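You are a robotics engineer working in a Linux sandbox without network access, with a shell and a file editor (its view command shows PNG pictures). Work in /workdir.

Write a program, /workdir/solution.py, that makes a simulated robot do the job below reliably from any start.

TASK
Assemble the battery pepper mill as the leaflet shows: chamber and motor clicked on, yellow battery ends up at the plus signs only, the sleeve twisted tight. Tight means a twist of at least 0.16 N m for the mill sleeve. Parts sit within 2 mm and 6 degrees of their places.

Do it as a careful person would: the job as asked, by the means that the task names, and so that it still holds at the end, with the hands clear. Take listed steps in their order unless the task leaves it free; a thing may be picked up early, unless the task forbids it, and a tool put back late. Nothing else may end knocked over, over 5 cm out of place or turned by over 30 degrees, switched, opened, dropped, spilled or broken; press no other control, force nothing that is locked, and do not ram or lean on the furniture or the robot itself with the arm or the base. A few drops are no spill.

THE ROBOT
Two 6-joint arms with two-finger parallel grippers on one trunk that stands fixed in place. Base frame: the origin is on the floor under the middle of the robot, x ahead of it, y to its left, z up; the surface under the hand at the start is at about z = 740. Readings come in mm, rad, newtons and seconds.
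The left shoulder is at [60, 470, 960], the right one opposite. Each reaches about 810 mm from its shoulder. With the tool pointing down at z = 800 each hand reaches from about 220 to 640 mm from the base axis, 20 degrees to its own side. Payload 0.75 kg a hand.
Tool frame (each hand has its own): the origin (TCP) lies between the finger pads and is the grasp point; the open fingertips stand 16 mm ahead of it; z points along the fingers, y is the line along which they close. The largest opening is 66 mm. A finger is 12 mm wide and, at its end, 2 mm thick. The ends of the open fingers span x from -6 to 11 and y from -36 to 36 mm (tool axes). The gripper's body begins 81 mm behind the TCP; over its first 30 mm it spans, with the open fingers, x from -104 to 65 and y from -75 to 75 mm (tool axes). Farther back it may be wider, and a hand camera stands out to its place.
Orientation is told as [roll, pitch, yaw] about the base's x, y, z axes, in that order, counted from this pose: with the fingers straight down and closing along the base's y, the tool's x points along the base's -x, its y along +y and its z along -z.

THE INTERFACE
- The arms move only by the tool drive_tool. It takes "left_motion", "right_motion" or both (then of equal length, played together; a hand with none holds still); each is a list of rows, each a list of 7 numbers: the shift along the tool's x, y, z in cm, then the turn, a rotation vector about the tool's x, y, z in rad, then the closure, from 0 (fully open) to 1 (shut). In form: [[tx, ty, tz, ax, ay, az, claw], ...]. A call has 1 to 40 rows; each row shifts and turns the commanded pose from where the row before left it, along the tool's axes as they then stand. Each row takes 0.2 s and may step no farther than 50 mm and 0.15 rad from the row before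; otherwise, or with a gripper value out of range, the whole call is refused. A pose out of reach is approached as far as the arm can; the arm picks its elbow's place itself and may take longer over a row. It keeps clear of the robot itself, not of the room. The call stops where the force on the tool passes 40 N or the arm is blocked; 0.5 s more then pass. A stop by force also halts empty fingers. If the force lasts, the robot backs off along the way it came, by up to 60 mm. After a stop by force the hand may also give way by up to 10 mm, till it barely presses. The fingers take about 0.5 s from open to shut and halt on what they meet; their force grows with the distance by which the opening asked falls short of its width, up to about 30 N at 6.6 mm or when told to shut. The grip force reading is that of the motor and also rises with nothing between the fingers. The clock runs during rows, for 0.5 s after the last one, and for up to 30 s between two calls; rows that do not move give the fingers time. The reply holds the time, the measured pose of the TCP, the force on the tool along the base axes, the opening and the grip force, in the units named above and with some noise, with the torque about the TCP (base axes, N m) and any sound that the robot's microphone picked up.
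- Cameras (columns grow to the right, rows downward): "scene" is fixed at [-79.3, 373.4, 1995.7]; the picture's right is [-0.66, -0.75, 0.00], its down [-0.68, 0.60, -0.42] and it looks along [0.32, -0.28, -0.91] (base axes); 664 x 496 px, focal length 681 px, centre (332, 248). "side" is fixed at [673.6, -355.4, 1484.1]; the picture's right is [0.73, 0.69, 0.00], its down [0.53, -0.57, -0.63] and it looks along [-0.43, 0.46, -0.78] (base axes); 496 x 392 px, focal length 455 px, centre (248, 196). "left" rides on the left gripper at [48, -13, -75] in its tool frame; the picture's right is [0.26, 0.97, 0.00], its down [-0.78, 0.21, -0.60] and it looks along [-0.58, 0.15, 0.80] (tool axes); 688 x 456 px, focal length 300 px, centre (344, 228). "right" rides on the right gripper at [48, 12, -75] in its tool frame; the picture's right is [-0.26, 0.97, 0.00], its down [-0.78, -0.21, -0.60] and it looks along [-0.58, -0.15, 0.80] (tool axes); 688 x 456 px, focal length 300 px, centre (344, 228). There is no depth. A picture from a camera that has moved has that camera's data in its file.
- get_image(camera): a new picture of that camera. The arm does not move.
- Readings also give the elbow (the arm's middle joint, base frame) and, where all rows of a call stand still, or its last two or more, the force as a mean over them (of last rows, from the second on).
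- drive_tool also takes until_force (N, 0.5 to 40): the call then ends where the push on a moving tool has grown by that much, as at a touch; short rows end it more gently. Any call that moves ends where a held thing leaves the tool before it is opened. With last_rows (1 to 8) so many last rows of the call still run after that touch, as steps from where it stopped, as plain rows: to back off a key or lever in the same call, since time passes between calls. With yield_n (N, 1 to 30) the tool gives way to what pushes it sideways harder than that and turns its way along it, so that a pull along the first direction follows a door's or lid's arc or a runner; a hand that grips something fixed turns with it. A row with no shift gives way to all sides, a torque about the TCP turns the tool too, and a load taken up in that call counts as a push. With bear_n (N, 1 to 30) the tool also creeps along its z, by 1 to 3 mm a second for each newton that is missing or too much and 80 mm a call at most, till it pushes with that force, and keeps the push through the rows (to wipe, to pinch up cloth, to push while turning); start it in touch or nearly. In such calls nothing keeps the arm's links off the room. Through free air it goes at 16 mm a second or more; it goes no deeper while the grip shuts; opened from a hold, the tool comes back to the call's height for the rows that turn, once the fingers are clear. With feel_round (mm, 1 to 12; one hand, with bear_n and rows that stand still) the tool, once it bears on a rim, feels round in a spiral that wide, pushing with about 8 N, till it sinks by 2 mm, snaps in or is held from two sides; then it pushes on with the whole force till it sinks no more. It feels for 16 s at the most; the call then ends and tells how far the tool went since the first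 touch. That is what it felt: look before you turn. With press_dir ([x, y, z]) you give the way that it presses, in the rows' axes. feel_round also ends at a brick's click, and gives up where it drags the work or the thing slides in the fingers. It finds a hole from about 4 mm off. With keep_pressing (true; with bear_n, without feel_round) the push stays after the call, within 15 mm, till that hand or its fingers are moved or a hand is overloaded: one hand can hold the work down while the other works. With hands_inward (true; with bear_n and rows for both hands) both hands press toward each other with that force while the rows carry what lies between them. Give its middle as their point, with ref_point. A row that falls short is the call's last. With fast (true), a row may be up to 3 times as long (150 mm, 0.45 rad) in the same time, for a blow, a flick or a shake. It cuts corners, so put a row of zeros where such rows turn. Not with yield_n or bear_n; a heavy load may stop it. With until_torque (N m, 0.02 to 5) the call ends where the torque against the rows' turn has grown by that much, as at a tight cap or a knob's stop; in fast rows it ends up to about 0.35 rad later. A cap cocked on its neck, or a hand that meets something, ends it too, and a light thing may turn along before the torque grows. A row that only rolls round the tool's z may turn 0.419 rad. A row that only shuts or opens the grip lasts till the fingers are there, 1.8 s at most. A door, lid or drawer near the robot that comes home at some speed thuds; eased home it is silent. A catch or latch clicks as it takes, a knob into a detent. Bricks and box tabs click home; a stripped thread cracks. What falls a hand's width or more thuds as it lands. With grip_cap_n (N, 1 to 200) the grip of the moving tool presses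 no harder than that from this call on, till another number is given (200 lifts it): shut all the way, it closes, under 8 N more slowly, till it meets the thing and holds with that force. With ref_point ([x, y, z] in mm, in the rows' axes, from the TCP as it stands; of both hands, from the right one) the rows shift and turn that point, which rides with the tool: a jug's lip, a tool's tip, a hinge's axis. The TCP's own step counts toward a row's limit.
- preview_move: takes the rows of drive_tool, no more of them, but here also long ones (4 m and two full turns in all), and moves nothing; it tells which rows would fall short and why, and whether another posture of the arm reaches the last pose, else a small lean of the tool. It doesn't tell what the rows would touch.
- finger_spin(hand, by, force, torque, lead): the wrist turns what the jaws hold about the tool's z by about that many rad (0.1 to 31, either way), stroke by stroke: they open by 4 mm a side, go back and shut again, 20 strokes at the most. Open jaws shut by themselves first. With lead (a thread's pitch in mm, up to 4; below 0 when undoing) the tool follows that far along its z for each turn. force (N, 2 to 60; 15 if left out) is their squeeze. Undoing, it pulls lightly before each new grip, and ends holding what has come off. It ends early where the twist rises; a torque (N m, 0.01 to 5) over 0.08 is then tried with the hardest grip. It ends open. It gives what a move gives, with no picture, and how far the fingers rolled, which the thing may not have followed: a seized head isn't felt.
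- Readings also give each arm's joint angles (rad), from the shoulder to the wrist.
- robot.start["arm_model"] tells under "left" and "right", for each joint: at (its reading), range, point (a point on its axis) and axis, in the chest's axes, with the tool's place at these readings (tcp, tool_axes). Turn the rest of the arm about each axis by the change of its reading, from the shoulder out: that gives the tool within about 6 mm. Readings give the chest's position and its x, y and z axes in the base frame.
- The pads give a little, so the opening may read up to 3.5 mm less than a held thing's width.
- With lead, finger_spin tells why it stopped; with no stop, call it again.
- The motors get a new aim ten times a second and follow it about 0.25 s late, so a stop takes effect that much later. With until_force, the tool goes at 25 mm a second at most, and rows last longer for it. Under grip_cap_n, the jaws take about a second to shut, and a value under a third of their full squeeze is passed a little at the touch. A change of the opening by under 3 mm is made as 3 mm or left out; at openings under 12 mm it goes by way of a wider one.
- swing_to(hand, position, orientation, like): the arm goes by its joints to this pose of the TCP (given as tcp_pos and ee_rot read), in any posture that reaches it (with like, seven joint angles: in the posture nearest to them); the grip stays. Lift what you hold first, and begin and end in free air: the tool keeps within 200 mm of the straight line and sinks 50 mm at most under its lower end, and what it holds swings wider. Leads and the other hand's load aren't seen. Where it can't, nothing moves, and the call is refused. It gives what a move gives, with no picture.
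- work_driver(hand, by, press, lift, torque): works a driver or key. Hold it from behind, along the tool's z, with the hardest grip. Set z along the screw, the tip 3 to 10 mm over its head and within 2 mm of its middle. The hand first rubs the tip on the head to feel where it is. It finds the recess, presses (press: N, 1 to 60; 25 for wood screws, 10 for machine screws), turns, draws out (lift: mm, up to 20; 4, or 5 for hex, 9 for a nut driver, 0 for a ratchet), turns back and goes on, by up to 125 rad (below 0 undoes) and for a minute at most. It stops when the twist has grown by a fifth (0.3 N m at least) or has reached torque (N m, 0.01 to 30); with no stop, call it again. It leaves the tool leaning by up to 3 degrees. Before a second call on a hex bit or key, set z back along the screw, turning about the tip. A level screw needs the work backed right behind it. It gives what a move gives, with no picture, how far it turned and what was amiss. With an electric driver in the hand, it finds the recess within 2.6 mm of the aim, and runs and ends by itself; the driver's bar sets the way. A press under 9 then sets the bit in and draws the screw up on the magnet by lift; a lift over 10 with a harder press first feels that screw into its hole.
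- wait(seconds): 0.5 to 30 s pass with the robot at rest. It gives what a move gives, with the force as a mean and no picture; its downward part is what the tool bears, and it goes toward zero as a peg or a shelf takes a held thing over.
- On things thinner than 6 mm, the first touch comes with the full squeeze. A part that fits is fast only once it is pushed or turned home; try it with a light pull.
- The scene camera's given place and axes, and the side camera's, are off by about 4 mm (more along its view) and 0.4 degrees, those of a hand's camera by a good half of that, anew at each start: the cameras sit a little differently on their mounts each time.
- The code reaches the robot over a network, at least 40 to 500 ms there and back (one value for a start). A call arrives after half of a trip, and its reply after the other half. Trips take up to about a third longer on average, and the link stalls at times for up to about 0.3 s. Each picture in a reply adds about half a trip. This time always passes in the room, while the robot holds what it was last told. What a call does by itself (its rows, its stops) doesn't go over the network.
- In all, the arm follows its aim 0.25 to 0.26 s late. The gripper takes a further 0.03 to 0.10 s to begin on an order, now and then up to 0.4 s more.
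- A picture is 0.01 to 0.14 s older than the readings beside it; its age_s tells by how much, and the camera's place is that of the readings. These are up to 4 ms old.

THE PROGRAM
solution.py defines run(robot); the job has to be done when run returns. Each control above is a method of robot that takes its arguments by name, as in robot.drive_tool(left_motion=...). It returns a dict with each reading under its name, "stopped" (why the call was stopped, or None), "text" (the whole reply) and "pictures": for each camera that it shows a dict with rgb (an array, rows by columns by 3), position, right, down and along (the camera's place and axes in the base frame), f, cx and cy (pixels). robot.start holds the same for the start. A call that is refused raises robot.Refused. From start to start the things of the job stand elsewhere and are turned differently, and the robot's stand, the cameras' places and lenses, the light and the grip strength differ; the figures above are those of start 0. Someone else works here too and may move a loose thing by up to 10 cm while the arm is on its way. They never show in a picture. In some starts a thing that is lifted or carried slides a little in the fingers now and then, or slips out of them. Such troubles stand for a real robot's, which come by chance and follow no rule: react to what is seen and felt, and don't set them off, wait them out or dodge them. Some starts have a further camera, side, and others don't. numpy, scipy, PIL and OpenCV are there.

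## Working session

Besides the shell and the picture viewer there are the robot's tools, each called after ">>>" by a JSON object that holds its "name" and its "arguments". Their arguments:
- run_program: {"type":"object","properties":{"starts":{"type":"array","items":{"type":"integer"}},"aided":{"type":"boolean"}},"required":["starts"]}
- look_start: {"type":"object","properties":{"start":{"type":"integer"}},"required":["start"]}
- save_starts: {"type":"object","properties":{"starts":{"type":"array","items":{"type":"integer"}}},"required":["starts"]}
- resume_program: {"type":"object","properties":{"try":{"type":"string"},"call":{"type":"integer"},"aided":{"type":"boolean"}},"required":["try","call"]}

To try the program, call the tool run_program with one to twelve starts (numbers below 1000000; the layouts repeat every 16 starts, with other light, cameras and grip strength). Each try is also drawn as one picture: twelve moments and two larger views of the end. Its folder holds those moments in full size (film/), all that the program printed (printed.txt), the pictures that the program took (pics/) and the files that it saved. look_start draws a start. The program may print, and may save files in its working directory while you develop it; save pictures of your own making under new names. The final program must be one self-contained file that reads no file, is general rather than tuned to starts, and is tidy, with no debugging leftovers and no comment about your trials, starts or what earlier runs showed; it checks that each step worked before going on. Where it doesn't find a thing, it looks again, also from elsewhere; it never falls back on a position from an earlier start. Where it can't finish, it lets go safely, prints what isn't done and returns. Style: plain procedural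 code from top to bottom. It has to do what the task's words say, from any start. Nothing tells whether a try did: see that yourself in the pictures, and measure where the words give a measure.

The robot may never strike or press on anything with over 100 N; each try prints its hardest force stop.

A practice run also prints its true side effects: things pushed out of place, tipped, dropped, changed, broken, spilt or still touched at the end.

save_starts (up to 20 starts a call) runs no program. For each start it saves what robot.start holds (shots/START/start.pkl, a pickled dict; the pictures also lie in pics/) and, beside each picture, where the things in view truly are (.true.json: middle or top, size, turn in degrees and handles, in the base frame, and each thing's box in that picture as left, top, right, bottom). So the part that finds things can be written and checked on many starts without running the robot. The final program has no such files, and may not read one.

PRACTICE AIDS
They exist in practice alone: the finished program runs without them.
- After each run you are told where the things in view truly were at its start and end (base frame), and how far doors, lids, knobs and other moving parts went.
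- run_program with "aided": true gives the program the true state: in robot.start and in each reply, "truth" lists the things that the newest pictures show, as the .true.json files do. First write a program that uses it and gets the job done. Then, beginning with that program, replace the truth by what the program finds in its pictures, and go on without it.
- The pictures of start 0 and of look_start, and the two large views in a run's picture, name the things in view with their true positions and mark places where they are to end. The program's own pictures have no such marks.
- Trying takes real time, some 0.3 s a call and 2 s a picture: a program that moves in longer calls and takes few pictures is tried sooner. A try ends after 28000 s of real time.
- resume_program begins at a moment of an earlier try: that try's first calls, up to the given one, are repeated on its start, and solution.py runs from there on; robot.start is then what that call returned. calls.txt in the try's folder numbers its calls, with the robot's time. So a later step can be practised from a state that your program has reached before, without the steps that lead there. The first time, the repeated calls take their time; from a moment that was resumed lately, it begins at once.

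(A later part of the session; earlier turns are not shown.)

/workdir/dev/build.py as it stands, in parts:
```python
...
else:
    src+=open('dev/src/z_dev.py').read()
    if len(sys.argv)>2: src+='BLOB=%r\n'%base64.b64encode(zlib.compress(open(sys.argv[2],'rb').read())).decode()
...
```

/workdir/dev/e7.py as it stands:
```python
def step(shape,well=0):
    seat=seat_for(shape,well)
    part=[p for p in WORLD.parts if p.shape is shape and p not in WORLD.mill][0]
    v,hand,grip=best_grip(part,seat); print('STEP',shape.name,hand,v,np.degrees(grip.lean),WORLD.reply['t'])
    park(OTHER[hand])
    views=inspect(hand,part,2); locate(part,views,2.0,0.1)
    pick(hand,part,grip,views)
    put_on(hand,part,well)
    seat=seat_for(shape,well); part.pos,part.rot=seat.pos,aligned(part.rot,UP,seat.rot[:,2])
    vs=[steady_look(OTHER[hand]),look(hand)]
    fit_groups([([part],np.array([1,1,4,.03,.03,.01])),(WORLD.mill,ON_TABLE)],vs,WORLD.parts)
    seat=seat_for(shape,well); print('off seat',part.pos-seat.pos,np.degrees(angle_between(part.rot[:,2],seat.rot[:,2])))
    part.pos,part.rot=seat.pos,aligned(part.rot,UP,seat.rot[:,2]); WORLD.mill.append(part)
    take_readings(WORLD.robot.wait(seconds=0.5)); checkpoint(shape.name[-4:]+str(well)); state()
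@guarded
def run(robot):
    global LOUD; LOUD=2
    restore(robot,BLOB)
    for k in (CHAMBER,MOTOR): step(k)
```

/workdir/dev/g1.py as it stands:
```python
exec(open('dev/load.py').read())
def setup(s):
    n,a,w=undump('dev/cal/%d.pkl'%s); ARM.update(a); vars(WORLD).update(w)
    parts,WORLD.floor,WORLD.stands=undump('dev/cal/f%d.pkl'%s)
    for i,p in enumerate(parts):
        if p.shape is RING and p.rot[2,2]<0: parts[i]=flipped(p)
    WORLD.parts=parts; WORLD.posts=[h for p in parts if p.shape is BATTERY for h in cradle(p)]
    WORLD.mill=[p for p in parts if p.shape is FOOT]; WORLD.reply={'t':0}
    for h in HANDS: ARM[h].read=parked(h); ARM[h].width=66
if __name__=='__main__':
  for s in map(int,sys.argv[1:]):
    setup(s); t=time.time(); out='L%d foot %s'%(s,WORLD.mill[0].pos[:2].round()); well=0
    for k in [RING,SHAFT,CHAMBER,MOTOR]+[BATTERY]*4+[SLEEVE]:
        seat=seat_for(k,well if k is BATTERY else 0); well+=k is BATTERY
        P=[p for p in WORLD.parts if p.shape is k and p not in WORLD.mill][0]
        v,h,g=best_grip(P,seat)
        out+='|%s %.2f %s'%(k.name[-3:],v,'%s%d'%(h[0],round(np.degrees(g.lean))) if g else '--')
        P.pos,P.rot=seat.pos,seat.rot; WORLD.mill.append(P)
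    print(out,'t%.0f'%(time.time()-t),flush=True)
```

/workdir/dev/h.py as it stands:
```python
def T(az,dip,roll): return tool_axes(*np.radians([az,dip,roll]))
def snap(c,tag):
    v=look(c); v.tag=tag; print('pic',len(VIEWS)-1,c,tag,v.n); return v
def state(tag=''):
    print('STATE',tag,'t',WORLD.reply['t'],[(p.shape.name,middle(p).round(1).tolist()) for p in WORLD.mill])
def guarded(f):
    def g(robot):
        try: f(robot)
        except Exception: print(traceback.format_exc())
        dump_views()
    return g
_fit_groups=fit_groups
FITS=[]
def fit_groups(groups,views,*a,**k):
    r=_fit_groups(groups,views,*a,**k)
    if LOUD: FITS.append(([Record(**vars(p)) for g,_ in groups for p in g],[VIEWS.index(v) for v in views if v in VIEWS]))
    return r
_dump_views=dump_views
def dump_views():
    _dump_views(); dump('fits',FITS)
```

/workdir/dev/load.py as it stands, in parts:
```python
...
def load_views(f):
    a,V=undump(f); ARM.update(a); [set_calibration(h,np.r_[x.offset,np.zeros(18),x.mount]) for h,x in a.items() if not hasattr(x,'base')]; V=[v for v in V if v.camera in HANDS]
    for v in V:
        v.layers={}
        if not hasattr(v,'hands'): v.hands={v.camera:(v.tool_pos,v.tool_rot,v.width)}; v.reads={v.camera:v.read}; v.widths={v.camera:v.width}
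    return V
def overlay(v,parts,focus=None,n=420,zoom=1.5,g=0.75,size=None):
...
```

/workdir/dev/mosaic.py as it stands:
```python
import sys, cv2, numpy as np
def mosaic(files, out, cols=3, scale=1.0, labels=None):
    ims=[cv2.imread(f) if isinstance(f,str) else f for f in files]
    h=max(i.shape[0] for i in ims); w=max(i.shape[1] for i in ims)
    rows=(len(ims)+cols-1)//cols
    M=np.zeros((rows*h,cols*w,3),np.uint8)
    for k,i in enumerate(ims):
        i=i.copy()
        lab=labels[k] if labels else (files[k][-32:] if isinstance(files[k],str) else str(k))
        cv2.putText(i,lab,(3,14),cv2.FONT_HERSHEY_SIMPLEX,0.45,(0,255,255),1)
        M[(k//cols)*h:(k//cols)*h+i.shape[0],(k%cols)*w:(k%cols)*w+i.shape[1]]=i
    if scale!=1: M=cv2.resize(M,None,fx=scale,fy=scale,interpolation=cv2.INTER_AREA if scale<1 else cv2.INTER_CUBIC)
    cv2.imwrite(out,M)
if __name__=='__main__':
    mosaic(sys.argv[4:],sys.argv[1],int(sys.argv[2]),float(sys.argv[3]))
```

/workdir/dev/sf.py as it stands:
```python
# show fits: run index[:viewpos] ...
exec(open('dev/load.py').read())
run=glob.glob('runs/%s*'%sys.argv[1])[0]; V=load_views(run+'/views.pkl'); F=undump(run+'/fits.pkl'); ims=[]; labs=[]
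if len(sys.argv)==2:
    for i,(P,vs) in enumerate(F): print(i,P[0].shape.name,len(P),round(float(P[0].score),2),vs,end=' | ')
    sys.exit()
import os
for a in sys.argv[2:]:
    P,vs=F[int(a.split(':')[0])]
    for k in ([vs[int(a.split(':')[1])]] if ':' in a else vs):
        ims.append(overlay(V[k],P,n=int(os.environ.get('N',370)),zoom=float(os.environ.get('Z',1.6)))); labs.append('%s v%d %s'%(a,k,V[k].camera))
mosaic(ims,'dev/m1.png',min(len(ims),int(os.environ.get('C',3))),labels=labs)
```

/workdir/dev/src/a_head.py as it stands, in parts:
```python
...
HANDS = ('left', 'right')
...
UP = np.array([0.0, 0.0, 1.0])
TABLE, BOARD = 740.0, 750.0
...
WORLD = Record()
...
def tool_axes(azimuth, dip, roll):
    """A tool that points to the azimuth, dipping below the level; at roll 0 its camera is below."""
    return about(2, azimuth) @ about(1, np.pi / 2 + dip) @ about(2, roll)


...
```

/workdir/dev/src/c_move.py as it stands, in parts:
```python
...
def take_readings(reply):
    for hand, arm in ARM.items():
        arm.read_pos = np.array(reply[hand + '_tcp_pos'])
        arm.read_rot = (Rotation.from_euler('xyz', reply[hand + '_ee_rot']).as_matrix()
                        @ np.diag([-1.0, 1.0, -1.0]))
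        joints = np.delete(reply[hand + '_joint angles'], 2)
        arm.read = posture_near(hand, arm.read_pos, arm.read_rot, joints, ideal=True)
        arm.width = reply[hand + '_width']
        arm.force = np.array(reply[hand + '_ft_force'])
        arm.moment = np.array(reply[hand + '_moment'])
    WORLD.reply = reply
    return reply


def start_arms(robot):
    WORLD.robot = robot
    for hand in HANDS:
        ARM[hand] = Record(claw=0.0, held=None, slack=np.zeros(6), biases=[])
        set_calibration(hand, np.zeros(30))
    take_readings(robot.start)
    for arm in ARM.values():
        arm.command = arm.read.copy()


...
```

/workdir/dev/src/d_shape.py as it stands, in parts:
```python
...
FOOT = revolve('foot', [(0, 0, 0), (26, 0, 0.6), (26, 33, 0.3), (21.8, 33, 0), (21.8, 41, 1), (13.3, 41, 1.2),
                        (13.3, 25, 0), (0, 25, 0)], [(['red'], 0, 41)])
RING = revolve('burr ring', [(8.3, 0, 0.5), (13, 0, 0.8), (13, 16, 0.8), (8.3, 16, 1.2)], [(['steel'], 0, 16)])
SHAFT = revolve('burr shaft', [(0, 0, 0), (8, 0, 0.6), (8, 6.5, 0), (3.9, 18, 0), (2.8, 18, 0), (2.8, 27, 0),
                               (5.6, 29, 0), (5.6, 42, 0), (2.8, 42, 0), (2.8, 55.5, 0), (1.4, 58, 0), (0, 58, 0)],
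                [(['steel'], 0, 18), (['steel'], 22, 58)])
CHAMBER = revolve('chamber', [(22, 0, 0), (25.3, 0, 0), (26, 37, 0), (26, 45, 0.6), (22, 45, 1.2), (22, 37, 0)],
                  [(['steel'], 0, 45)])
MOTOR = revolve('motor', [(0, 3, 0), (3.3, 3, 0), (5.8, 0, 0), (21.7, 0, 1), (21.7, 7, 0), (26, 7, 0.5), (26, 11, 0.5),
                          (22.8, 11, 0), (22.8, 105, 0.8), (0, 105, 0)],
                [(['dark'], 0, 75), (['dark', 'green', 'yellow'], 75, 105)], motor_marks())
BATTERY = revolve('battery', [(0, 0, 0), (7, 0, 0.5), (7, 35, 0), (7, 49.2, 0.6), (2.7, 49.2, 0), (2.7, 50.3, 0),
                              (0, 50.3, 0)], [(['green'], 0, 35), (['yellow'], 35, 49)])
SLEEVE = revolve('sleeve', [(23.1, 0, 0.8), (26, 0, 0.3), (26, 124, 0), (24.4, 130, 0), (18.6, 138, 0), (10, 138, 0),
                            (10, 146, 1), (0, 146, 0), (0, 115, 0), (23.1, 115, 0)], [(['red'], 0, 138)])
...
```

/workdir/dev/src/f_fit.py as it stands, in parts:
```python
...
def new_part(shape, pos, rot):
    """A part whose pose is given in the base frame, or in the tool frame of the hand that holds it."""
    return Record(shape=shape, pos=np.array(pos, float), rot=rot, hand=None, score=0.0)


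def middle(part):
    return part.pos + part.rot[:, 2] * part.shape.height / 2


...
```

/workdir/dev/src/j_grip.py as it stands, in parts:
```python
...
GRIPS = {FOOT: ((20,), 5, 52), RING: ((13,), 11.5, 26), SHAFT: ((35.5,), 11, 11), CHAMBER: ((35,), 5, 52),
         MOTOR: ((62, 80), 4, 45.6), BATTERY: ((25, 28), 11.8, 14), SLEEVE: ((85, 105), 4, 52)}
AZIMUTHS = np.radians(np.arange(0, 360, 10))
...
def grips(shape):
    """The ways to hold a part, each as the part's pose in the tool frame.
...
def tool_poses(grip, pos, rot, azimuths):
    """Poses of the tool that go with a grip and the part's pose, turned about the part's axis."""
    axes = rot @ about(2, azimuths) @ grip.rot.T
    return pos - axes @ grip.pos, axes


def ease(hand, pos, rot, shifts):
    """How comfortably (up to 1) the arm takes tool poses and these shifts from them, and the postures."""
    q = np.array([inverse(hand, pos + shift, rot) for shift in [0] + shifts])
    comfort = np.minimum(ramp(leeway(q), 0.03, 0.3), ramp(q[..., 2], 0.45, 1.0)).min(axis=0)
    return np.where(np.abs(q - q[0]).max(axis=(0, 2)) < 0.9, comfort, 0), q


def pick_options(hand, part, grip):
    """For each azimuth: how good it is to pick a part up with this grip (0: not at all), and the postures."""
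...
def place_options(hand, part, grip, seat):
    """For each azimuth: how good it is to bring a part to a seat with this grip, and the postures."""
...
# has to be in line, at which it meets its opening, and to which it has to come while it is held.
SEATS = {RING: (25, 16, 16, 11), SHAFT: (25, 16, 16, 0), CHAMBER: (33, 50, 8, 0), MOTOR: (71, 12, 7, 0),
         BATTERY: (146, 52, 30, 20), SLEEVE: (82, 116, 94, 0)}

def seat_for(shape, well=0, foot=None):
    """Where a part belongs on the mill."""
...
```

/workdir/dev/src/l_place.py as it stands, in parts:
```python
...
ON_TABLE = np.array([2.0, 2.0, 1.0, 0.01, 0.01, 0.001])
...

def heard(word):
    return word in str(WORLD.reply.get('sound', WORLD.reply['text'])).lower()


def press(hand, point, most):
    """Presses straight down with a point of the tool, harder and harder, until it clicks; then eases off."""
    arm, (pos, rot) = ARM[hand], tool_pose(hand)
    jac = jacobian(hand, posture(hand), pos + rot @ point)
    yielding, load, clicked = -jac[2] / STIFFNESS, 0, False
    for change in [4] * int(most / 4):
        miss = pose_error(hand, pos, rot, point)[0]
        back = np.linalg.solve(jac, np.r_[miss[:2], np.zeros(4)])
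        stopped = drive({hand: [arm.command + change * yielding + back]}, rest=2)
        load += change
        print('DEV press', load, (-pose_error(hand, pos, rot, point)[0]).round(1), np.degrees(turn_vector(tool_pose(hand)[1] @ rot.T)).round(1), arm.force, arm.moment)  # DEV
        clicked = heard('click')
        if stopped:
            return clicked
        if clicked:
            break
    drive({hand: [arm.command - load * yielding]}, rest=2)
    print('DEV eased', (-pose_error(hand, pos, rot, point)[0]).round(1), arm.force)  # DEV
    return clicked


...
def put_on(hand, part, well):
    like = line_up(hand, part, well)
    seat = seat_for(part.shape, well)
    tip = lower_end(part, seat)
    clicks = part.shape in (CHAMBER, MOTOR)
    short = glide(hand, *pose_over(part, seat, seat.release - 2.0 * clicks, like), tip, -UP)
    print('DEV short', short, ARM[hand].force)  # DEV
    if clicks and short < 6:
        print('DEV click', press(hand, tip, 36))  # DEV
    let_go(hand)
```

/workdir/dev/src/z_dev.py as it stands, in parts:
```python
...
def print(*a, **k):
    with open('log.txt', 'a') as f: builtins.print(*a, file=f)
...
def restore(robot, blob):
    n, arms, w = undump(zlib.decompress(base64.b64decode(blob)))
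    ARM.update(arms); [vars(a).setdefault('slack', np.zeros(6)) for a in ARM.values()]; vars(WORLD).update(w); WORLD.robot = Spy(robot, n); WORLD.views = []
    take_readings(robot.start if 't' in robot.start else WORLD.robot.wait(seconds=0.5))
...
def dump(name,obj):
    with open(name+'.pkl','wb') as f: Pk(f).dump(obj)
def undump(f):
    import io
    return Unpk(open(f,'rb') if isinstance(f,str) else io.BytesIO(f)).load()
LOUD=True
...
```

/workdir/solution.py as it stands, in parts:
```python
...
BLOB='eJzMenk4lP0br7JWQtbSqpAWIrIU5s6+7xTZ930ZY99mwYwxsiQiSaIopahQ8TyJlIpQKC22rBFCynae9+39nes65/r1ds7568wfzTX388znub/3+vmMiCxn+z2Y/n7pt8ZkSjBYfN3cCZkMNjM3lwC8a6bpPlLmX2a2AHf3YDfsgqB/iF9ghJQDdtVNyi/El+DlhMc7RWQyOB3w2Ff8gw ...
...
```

View /workdir/dev/m1.png

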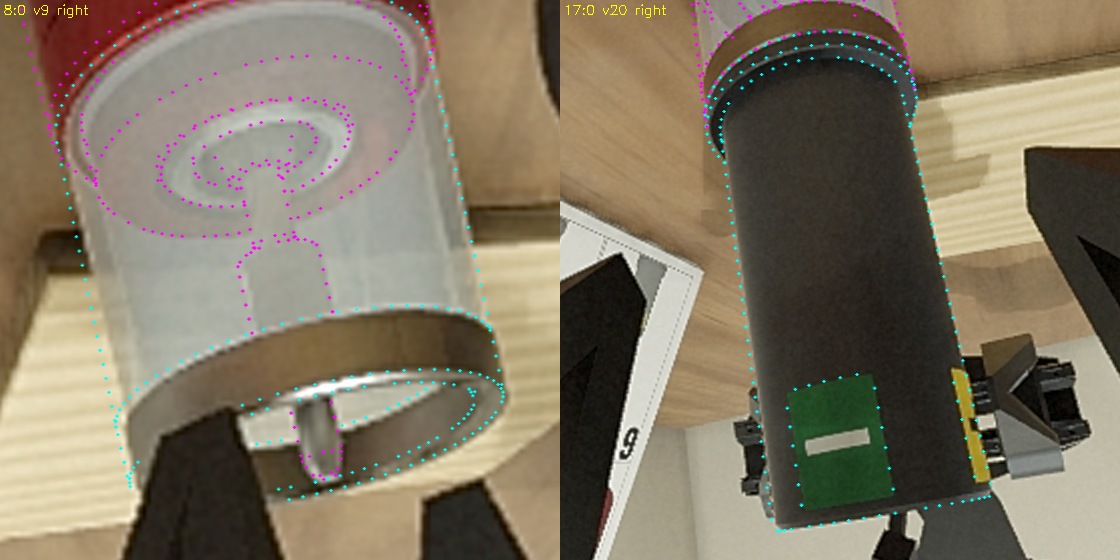

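```bash
cd /workdir
python3 - <<'E'
p='dev/src/j_grip.py'; s=open(p).read()
s=s.replace("CHAMBER: (33, 50, 8, 0), MOTOR: (71, 12, 7, 0)","CHAMBER: (34.2, 49, 7, 0), MOTOR: (72, 11, 7, 0)").replace("BATTERY: (146, 52, 30, 20), SLEEVE: (82, 116, 94, 0)","BATTERY: (147, 33, 30, 18), SLEEVE: (83, 116, 94, 0)")
open(p,'w').write(s)
p='dev/src/l_place.py'; s=open(p).read()
s=s.replace('''def heard(word):
    return word in str(WORLD.reply.get('sound', WORLD.reply['text'])).lower()


''','').replace("heard('click')","'snap' in WORLD.sounds")
s=s.replace("    clicks = part.shape in","    WORLD.sounds = ''\n    clicks = part.shape in")
open(p,'w').write(s)
p='dev/src/c_move.py'; s=open(p).read()
s=s.replace("    WORLD.reply = reply\n","    WORLD.reply = reply\n    WORLD.sounds += ''.join(line for line in reply['text'].splitlines() if line.startswith('heard'))\n").replace("    WORLD.robot = robot\n","    WORLD.robot, WORLD.sounds = robot, ''\n")
open(p,'w').write(s)
p='dev/src/z_dev.py'; s=open(p).read()
s=s.replace("WORLD.views = []","WORLD.sounds = ''")
open(p,'w').write(s)
exec(open('dev/load.py').read())
n,a,w=undump('runs/015_start0/ck_otor0.pkl'); M=w['mill']; top=M[3].pos.copy()
for p,h in zip(M,(0,25,25,34.2,72)): p.pos=top+(h-34.2)*M[0].rot[:,2]
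dump('runs/015_start0/ck_m',(n,a,w)); print(np.degrees(np.arctan2(M[4].rot[1,0],M[4].rot[0,0])),M[0].rot[:,2])
E
python3 - <<'E'
s=open('/workdir/dev/e7.py').read()
a=s.index('@guarded')
open('/workdir/dev/h.py','a').write(s[:a].replace("np.array([1,1,4,.03,.03,.01])),(WORLD.mill,ON_TABLE)],vs,WORLD.parts)","np.array([1,1,4+4*(shape is BATTERY),.03,.03,.01])),(WORLD.mill,ON_TABLE)],vs,WORLD.parts)"))
open('/workdir/dev/e7.py','w').write('''@guarded
def run(robot):
    global LOUD; LOUD=2
    restore(robot,BLOB)
    step(BATTERY,0)
''')
E
python3 dev/build.py dev/e7.py runs/015_start0/ck_m.pkl
```

```text
179.7694054092579 [0.   0.01 1.  ]
```

>>> {"name": "resume_program", "arguments": {"try": "runs/015_start0", "call": 369}}

```text
start 0: the program ran to its end; ended at 515 s after 71 calls; force stops 1, the hardest at 43 N; side effects: none; picture: runs/016_start0/film.png
truly, at the start (base frame, mm): mill foot middle [371.0, 133.0, 760.0], turned -82.0 degrees; burr ring middle [425.0, 332.0, 758.0], turned 138.0 degrees; burr shaft middle [440.0, 98.0, 769.0], turned -61.0 degrees; battery middle [305.0, -5.0, 757.0], turned -95.0 degrees; battery middle [301.0, -51.0, 757.0], turned -95.0 degrees; battery middle [296.0, -97.0, 757.0], turned -95.0 degrees; battery middle [292.0, -143.0, 757.0], turned -95.0 degrees; pepper chamber middle [394.0, 264.0, 772.0], turned -75.0 degrees; motor unit middle [269.0, 162.0, 764.0], turned 60.0 degrees; mill sleeve middle [430.0, -88.0, 776.0], turned -155.0 degrees; grinder parts board middle [343.0, 349.0, 745.0], turned -109.0 degrees; battery parts board middle [348.0, -78.0, 749.0], turned -95.0 degrees; leaflet middle [635.0, 142.0, 873.0], turned -87.0 degrees; milk chocolate middle [295.0, -355.0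, 748.0], turned -87.0 degrees; mint chocolate middle [220.0, -355.0, 748.0], turned -93.0 degrees; marshmallow pack middle [380.0, -352.0, 752.0], turned -94.0 degrees
truly, at the end (base frame, mm): mill foot middle [371.0, 132.0, 760.0], turned -80.0 degrees; burr ring middle [371.0, 132.0, 773.0], turned 100.0 degrees; burr shaft middle [371.0, 131.0, 794.0], turned -58.0 degrees; battery middle [358.0, 132.0, 906.0], turned -30.0 degrees; battery middle [300.0, -52.0, 757.0], turned -95.0 degrees; battery middle [296.0, -98.0, 757.0], turned -95.0 degrees; battery middle [292.0, -144.0, 757.0], turned -95.0 degrees; pepper chamber middle [371.0, 132.0, 797.0], turned -83.0 degrees; motor unit middle [371.0, 132.0, 865.0], turned 135.0 degrees; mill sleeve middle [439.0, -107.0, 775.0], turned -64.0 degrees; battery parts board middle [348.0, -79.0, 749.0], turned -95.0 degrees; grinder parts board middle [343.0, 349.0, 745.0], turned -109.0 degrees; leaflet middle [635.0, 142.0, 873.0], turned -87.0 degrees
truly, parts that move: brown pizza box left front ear turns from 90 (shut) to 0 (open) degrees: -0 at the start, -0 to -0 on the way, -0 at the end; brown pizza box left side turns from 90 (shut) to 0 (open) degrees: 0 at the start, 0 to 0 on the way, 0 at the end
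```

```bash
cd /workdir; cat runs/016_start0/log.txt | cut -c1-250
```

```text
STEP battery right 0.34073053329229247 90.0 433.4
DEV fit [('battery', 0.51, 211)] [[-0.3, -0.3, 0.3, 0.0, 0.4, -0.3]] [-0.4  0.2]
DEV fit [('battery', 0.51, 95)] [[-0.1, -0.1, -0.1, -0.0, -0.2, 0.2]] []
DEV fit [('battery', 0.52, 326)] [[0.3, 0.3, -0.1, -0.0, -0.0, 0.1]] [ 0.2  0.1 -0.8  0.3]
DEV fit [('battery', 0.57, 117)] [[0.2, 0.1, 0.1, -0.0, -0.1, -0.1]] []
DEV glide 41.4(4.2,0.0|0) 36.4(1.1,0.0|4) 27.5(0.9,0.0|4) 20.6(1.1,0.0|3) 14.9(1.0,0.0|4) 11.2(0.2,0.0|4) 8.7(0.3,0.0|4) 7.8(0.7,0.0|3) 5.7(0.7,0.0|4) 3.7(1.0,0.0|4) 1.1(1.4,0.0|4) 0.5(0.9,0.0|4) -0.4(0.8,0.0|4)
DEV closed battery 12.6 30.6
DEV fit [('battery', 0.66, 115)] [[-0.2, 0.2, 0.2, 0.0, 0.1, -0.2]] []
DEV fit [('battery', 0.56, 115)] [[0.2, -0.0, -0.1, -0.0, 0.1, 0.1]] []
DEV fit [('battery', 0.54, 211), ('foot', 0.25, 29), ('burr ring', 0.0, 0), ('burr shaft', 0.0, 0), ('chamber', 0.52, 35), ('motor', 0.54, 341)] [[0.0, -0.0, -0.2, 0.0, -0.3, -0.2], [0.5, 0.4, -0.6, 0.5, -0.2, -0.1]] [-1. -1.]
DEV glide 24.9(1.7,0.0|2) 21.1(1.2,0.0|4) 16.4(0.5,0.0|4) 10.9(0.9,0.0|4) 8.2(1.0,0.0|4) 5.8(0.9,0.0|4) 3.9(0.8,0.0|4) 0.5(1.2,0.0|4) -1.3(1.0,0.0|4)
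DEV fit [('battery', 0.56, 212), ('foot', 0.25, 35), ('burr ring', 0.0, 0), ('burr shaft', 0.0, 0), ('chamber', 0.55, 42), ('motor', 0.52, 327)] [[-0.0, 0.1, -0.1, 0.0, -0.2, -0.0], [0.1, 0.2, -0.1, 0.1, -0.1, 0.1]] [-1.1 -0.7]
DEV glide 21.8(1.2,0.0|4) 19.7(0.7,3.3|4) 15.2(0.7,0.0|3) 11.1(0.7,0.0|5) 9.5(1.2,0.0|3) 4.8(0.9,0.0|4) 4.0(0.6,0.0|5) 1.5(0.3,0.0|5) 1.7(0.6,1.7|2) 1.5(0.8,2.9|3) 0.0(0.9,0.0|5)
DEV short 0.049396062756866144 [-2.7 -8.2  4.9]
DEV fit [('battery', 0.43, 101), ('foot', 0.26, 113), ('burr ring', 0.19, 18), ('burr shaft', 0.0, 0), ('chamber', 0.65, 76), ('motor', 0.56, 429)] [[-0.0, 0.1, -5.7, 0.1, -0.3, -0.0], [0.2, 0.6, 0.1, 0.1, -0.2, 0.0]] [-0.7 -0.5]
off seat [ 0.25 -0.21 -5.75] 0.11244864606978268
CHECKPOINT tery0 call 440 t 514.6
STATE  t 514.6 [('foot', [369.6, 134.1, 760.9]), ('burr ring', [369.6, 134.0, 773.4]), ('burr shaft', [369.5, 133.9, 794.4]), ('chamber', [369.5, 133.9, 797.1]), ('motor', [369.1, 133.4, 864.9]), ('battery', [356.2, 133.2, 912.5])]
```

```bash
cd /workdir; ls runs/016_start0/film | head -20; python3 dev/sf.py 016; python3 - <<'E'
exec(open('/workdir/dev/load.py').read())
V=load_views('runs/016_start0/views.pkl')
mosaic([v.rgb[...,::-1] for v in V[:6]],'dev/m1.png',3,0.55)
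E
```

```text
00_251s.png
01_267s.png
02_296s.png
03_312s.png
04_329s.png
05_350s.png
06_389s.png
07_410s.png
08_432s.png
09_460s.png
10_510s.png
11_515s.png
0 battery 1 0.51 [0, 1] | 1 battery 1 0.51 [1] | 2 battery 1 0.52 [0, 1, 2] | 3 battery 1 0.57 [2] | 4 battery 1 0.66 [3] | 5 battery 1 0.56 [4] | 6 battery 6 0.54 [5, 6] | 7 battery 6 0.56 [7, 8] | 8 battery 6 0.43 [9, 10] | 
```

View /workdir/dev/m1.png

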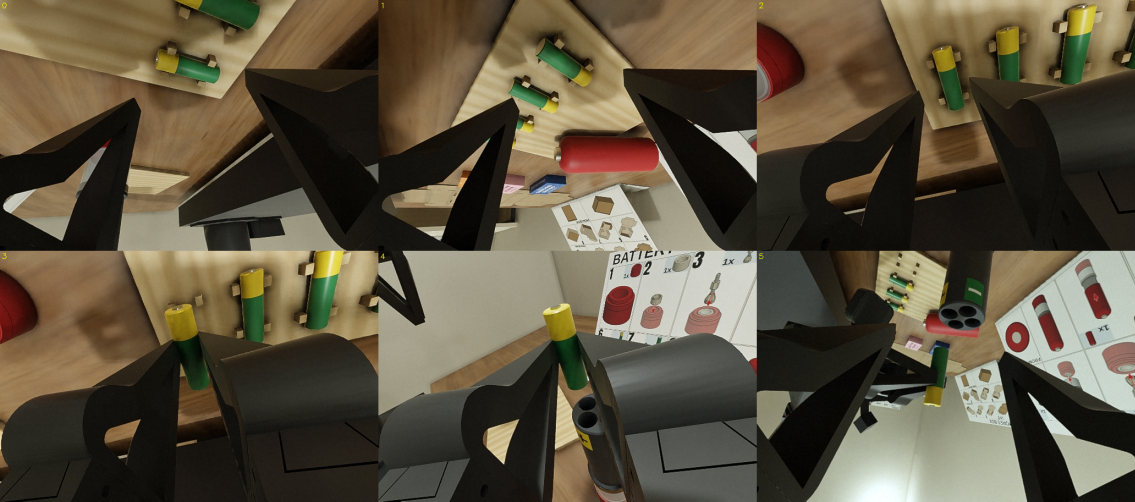

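```bash
cd /workdir; python3 - <<'E'
exec(open('/workdir/dev/load.py').read())
V=load_views('runs/016_start0/views.pkl'); n,a,w=undump('runs/015_start0/ck_m.pkl'); S=[p for p in w['parts'] if p.shape is SLEEVE][0]
ims=[overlay(V[i],[S],n=280,zoom=1.5) for i in (1,5,7,9)]
for f in ('08_432s','09_460s','10_510s','11_515s'):
    im=cv2.imread('runs/016_start0/film/%s.png'%f); ims.append(cv2.resize(im,(280,int(280*im.shape[0]/im.shape[1])),interpolation=cv2.INTER_AREA))
mosaic(ims,'dev/m1.png',4)
E
sed -n '370,400p' runs/016_start0/calls.txt | tr '\n' ';'
```

```text
370 437.1 s drive_tool;371 439.2 s drive_tool;372 441.0 s drive_tool;373 442.1 s wait;374 442.2 s get_image;375 444.4 s drive_tool;376 449.6 s drive_tool;377 450.6 s wait;378 450.7 s get_image;379 451.9 s drive_tool;380 453.5 s drive_tool;381 459.5 s drive_tool;382 460.7 s drive_tool;383 461.8 s wait;384 461.9 s get_image;385 462.8 s drive_tool;386 463.6 s drive_tool;387 464.4 s drive_tool;388 465.2 s drive_tool;389 466.0 s drive_tool;390 466.8 s drive_tool;391 467.6 s drive_tool;392 468.4 s drive_tool;393 469.2 s drive_tool;394 470.0 s drive_tool;395 470.8 s drive_tool;396 471.6 s drive_tool;397 472.6 s drive_tool;398 473.7 s wait;399 475.1 s drive_tool;400 476.2 s wait;
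```

View /workdir/dev/m1.png

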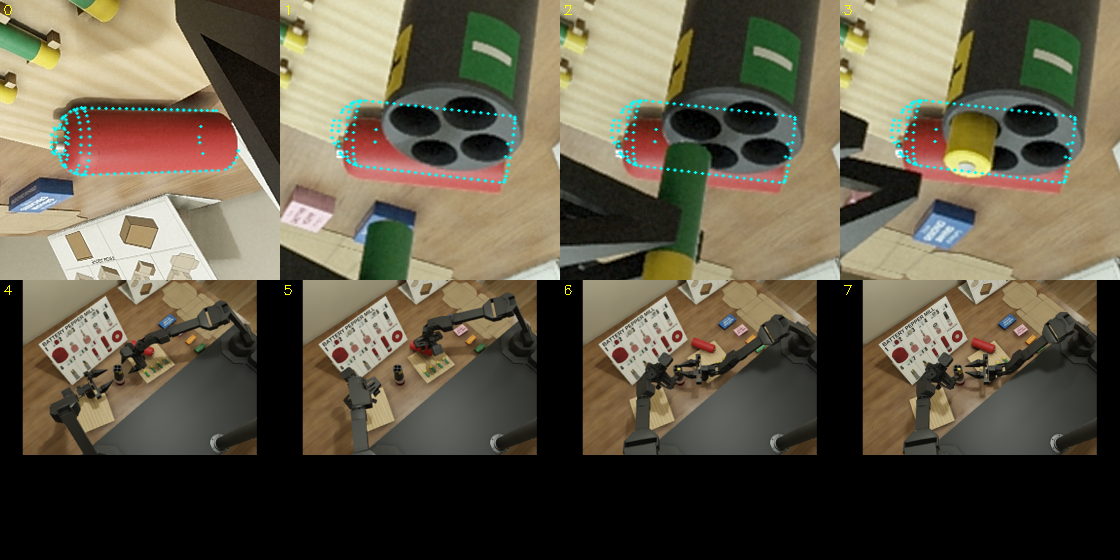

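```bash
cd /workdir
python3 - <<'E'
p='dev/src/j_grip.py'; s=open(p).read()
s=s.replace("BATTERY: (147, 33, 30, 18)","BATTERY: (141, 39, 36, 30)").replace("BATTERY: ((25, 28), 11.8, 14)","BATTERY: ((22.5, 25, 27.5), 11.8, 14)")
open(p,'w').write(s)
E
cat > /tmp/m.py <<'E'
exec(open('dev/g1.py').read().split("if __name__")[0])
setup(0); WORLD.parts=[]; WORLD.stands=[]; WORLD.posts=[]; WORLD.floor[:]=TABLE
def top(h,x,y):
    rot=tool_axes(AZIMUTHS,np.pi/2,0.); v,q=ease(h,np.array([x,y,945.]),rot,[50*UP]); return v.max()
def pl(h,shape,leans,x,y):
    foot=new_part(FOOT,[x,y,TABLE],np.eye(3)); WORLD.mill=[foot]; seat=seat_for(shape,0); best=0
    for g in G[shape]:
        if round(np.degrees(g.lean)) in leans:
            pos,rot=tool_poses(g,seat.pos+seat.release*UP,seat.rot,AZIMUTHS)
            best=max(best,ease(h,pos,rot,[(seat.hover-seat.release)*UP,-(g.depth+20)*rot[...,2]])[0].max())
    return best
G={s:grips(s) for s in GRIPS}
ys=range(250,-160,-50)
print('      topL/R  batL/R  sleeveR90  ringL0 ', list(ys))
for x in range(540,260,-40):
    print(x,' '.join('%d%d'%(9.9*top('left',x,y),9.9*top('right',x,y)) for y in ys),' | ',' '.join('%d%d'%(9.9*pl('left',BATTERY,[90],x,y),9.9*pl('right',BATTERY,[90],x,y)) for y in ys),' | ',' '.join('%d'%(9.9*pl('right',SLEEVE,[90],x,y)) for y in ys),' | ',' '.join('%d'%(9.9*pl('left',RING,[0],x,y)) for y in ys))
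E
python3 /tmp/m.py; export OMP_NUM_THREADS=1; (python3 dev/g1.py 0 1 2 3 4 5 6 7 > /tmp/a.txt 2>&1 &  python3 dev/g1.py 8 9 10 11 12 13 14 15 > /tmp/b.txt 2>&1; wait); cat /tmp/a.txt /tmp/b.txt
```

```text
      topL/R  batL/R  sleeveR90  ringL0  [250, 200, 150, 100, 50, 0, -50, -100, -150]
540 60 00 00 00 00 00 00 00 00  |  90 90 90 95 99 99 99 59 09  |  0 0 0 3 8 9 9 9 9  |  9 8 3 0 0 0 0 0 0
500 90 80 20 00 00 00 00 00 02  |  90 90 92 98 99 99 99 89 29  |  0 0 1 6 9 9 9 9 9  |  9 9 9 4 0 0 0 0 0
460 90 90 80 20 00 00 00 02 08  |  90 90 95 99 99 99 99 99 59  |  0 0 4 9 9 9 9 9 9  |  9 9 9 9 3 0 0 0 0
420 90 90 90 80 00 00 00 08 09  |  90 93 97 99 99 99 99 99 79  |  0 2 6 9 9 9 9 9 9  |  9 9 9 9 8 0 0 0 0
380 90 90 90 90 60 00 06 09 09  |  90 95 99 99 99 99 99 99 99  |  0 4 9 9 9 9 9 9 9  |  9 9 9 9 9 5 0 0 0
340 90 90 90 90 90 11 09 09 09  |  91 97 99 99 99 99 99 99 99  |  0 5 9 9 9 9 9 9 9  |  9 9 9 9 9 8 0 0 0
300 90 90 90 90 90 66 09 09 09  |  93 98 99 99 99 99 99 99 99  |  2 7 9 9 9 9 9 9 9  |  9 9 9 9 9 9 4 0 0
L0 foot [369. 134.]|ing 0.66 l0|aft 1.00 l0|ber 1.00 l0|tor 0.84 l90|ery 0.34 l90|ery 0.33 r90|ery 0.12 r90|ery 0.21 r90|eve 0.87 r75 t10
L1 foot [469. 132.]|ing 0.14 l30|aft 0.97 l15|ber 1.00 l0|tor 0.84 l90|ery 0.17 l90|ery 0.19 r90|ery 0.03 r90|ery 0.18 r90|eve 0.01 l105 t6
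L2 foot [397.  44.]|ing 0.64 l0|aft 1.00 l0|ber 0.97 l15|tor 0.84 l90|ery 0.25 r90|ery 0.00 --|ery 0.08 r90|ery 0.16 r90|eve 0.84 r90 t7
L3 foot [474. 202.]|ing 0.12 l30|aft 1.00 l0|ber 1.00 l0|tor 0.05 l105|ery 0.00 --|ery 0.02 r90|ery 0.08 l90|ery 0.01 r90|eve 0.00 -- t6
L4 foot [507. 113.]|ing 0.48 l15|aft 0.95 l30|ber 0.97 l15|tor 0.57 l90|ery 0.11 r90|ery 0.25 r90|ery 0.00 --|ery 0.14 r90|eve 0.09 r60 t5
L5 foot [496.  47.]|ing 0.36 l15|aft 0.95 l30|ber 0.95 l30|tor 0.75 l90|ery 0.30 r90|ery 0.33 r90|ery 0.08 r90|ery 0.12 r90|eve 0.68 r90 t6
L6 foot [372.  83.]|ing 0.67 l0|aft 1.00 l0|ber 1.00 l0|tor 0.84 l90|ery 0.32 r90|ery 0.25 r90|ery 0.13 r90|ery 0.19 r90|eve 0.90 r45 t9
L7 foot [429.  -6.]|ing 0.43 l15|aft 0.95 r30|ber 0.95 l30|tor 0.23 l90|ery 0.36 r90|ery 0.36 r90|ery 0.14 r90|ery 0.21 r90|eve 0.90 r45 t7
L8 foot [408.  74.]|ing 0.66 l0|aft 1.00 l0|ber 0.97 l15|tor 0.74 l90|ery 0.06 l105|ery 0.24 r90|ery 0.12 r90|ery 0.20 r90|eve 0.65 r90 t8
L9 foot [503.  25.]|ing 0.25 l30|aft 0.95 l30|ber 0.95 l30|tor 0.87 l75|ery 0.30 r90|ery 0.30 r90|ery 0.08 r90|ery 0.19 r90|eve 0.05 r105 t7
L10 foot [387. 167.]|ing 0.65 l0|aft 1.00 l0|ber 1.00 l0|tor 0.89 l45|ery 0.23 r90|ery 0.32 r90|ery 0.16 l90|ery 0.10 l90|eve 0.78 r75 t10
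L11 foot [448. 130.]|ing 0.64 l0|aft 1.00 l0|ber 1.00 l0|tor 0.92 l45|ery 0.28 r90|ery 0.32 r90|ery 0.05 r90|ery 0.19 r90|eve 0.84 r75 t7
L12 foot [407.  28.]|ing 0.51 l15|aft 0.00 --|ber 0.97 l15|tor 0.00 --|ery 0.30 r90|ery 0.28 r90|ery 0.10 r90|ery 0.16 r90|eve 0.87 r75 t7
L13 foot [481.  74.]|ing 0.53 l15|aft 0.97 l15|ber 0.97 l15|tor 0.90 l60|ery 0.32 r90|ery 0.34 r90|ery 0.07 r90|ery 0.16 r90|eve 0.57 r90 t6
L14 foot [408.  86.]|ing 0.67 l0|aft 0.95 l30|ber 1.00 l0|tor 0.19 l105|ery 0.27 r90|ery 0.27 r90|ery 0.09 r90|ery 0.15 r90|eve 0.84 r90 t7
L15 foot [488. 142.]|ing 0.31 l30|aft 1.00 l0|ber 1.00 l0|tor 0.84 l90|ery 0.00 l90|ery 0.00 --|ery 0.00 --|ery 0.11 r90|eve 0.84 l60 t7
```

```bash
cd /workdir; cat > /tmp/m.py <<'E'
exec(open('dev/g1.py').read().split("if __name__")[0])
for s,k in ((12,SHAFT),(12,MOTOR),(3,MOTOR),(7,MOTOR),(14,MOTOR),(1,SLEEVE),(9,SLEEVE),(4,SLEEVE),(3,SLEEVE),(1,RING),(3,RING),(2,BATTERY),(15,BATTERY)):
    setup(s); order=[RING,SHAFT,CHAMBER,MOTOR,BATTERY,SLEEVE]
    for kk in order[:order.index(k)]:
        for w,P in enumerate([p for p in WORLD.parts if p.shape is kk]):
            seat=seat_for(kk,w); P.pos,P.rot=seat.pos,seat.rot; WORLD.mill.append(P)
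    for P in [p for p in WORLD.parts if p.shape is k]:
      seat=seat_for(k,0); out=[]
      for h in HANDS:
        for g in grips(k):
            a=pick_options(h,P,g)[0].max()
            if a>0.02: out.append((a,h[0],round(np.degrees(g.lean)),place_options(h,P,g,seat)[0].max()))
      d={}
      for a,h,l,b in out: d[(h,l)]=max(d.get((h,l),(0,0,0)),(a*b,a,b))
      print(s,k.name,middle(P).round(),P.rot[:,2].round(1),' '.join('%s%d:%.1f/%.1f'%(h,l,v[1],v[2]) for (h,l),v in d.items()))
E
python3 /tmp/m.py
```

```text
12 burr shaft [273. 333. 747.] [-1.   0.1 -0. ] l90:0.1/0.0
12 motor [481.   6. 763.] [-0.5 -0.9 -0. ] 
3 motor [601. 437. 763.] [-0. -1. -0.] l105:0.1/0.8 l120:0.1/0.0
7 motor [344. 288. 763.] [-0.9 -0.4 -0. ] l60:0.2/1.0 l90:0.3/1.0 l105:0.2/0.6 l120:0.5/0.0 l135:0.6/0.0
14 motor [329.  89. 763.] [ 0.5 -0.9 -0. ] l105:0.6/0.4 l120:0.1/0.0 l135:0.2/0.0
1 sleeve [488.  -7. 776.] [0.6 0.8 0. ] r105:0.1/0.0 r120:0.5/0.0 r135:0.2/0.0
9 sleeve [ 583. -181.  766.] [0. 1. 0.] r105:0.1/0.5 r120:0.2/0.0 r135:0.2/0.0
4 sleeve [597. -70. 775.] [-0.8 -0.5  0. ] r45:0.1/0.0 r60:0.8/0.1 r75:0.1/0.7
3 sleeve [570. -37. 772.] [ 0.8 -0.6 -0.1] 
1 burr ring [580.  97. 748.] [-0. -0.  1.] l30:0.5/0.3 l45:0.1/0.0
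3 burr ring [585.  97. 747.] [-0. -0.  1.] l30:0.4/0.3 l45:0.4/0.1
2 battery [ 352. -110.  756.] [ 1.  -0.1  0. ] r90:0.3/1.0
2 battery [358. -64. 756.] [ 1.  -0.1  0. ] 
2 battery [ 346. -155.  756.] [ 1.  -0.1  0. ] r90:0.3/1.0
2 battery [ 340. -201.  756.] [ 1.  -0.1  0. ] r90:0.3/1.0
15 battery [423.   5. 756.] [ 1.  -0.1  0. ] 
15 battery [426.  50. 757.] [ 1.  -0.1  0. ] 
15 battery [421. -41. 756.] [ 1.  -0.1  0. ] r90:0.1/0.4
15 battery [418. -87. 756.] [ 1.  -0.1  0. ] r90:0.3/0.5
```

```bash
cd /workdir; wc -l dev/src/*.py dev/*.py
```

```text
    92 dev/src/a_head.py
    90 dev/src/b_kin.py
   135 dev/src/c_move.py
   109 dev/src/d_cam.py
   149 dev/src/d_shape.py
   148 dev/src/e_cal.py
   206 dev/src/f_fit.py
   217 dev/src/g_find.py
   156 dev/src/h_plan.py
    77 dev/src/i_look.py
    97 dev/src/j_grip.py
    77 dev/src/k_pick.py
   101 dev/src/l_place.py
    51 dev/src/z_dev.py
    44 dev/ba2.py
    47 dev/ba3.py
    40 dev/base0.py
    30 dev/base1.py
    11 dev/build.py
    15 dev/d1.py
    21 dev/e1.py
    24 dev/e2.py
    12 dev/e3.py
    49 dev/e4.py
    36 dev/e5.py
    38 dev/e6.py
     5 dev/e7.py
    20 dev/e8.py
    14 dev/e9.py
    52 dev/fitcal.py
    19 dev/g1.py
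    34 dev/h.py
    26 dev/hough.py
    37 dev/kin.py
    55 dev/load.py
    15 dev/mosaic.py
    16 dev/p1.py
    28 dev/p2.py
    12 dev/plot.py
     9 dev/recal.py
    12 dev/sf.py
    66 dev/sfm.py
    47 dev/survey_design.py
  2539 total
```

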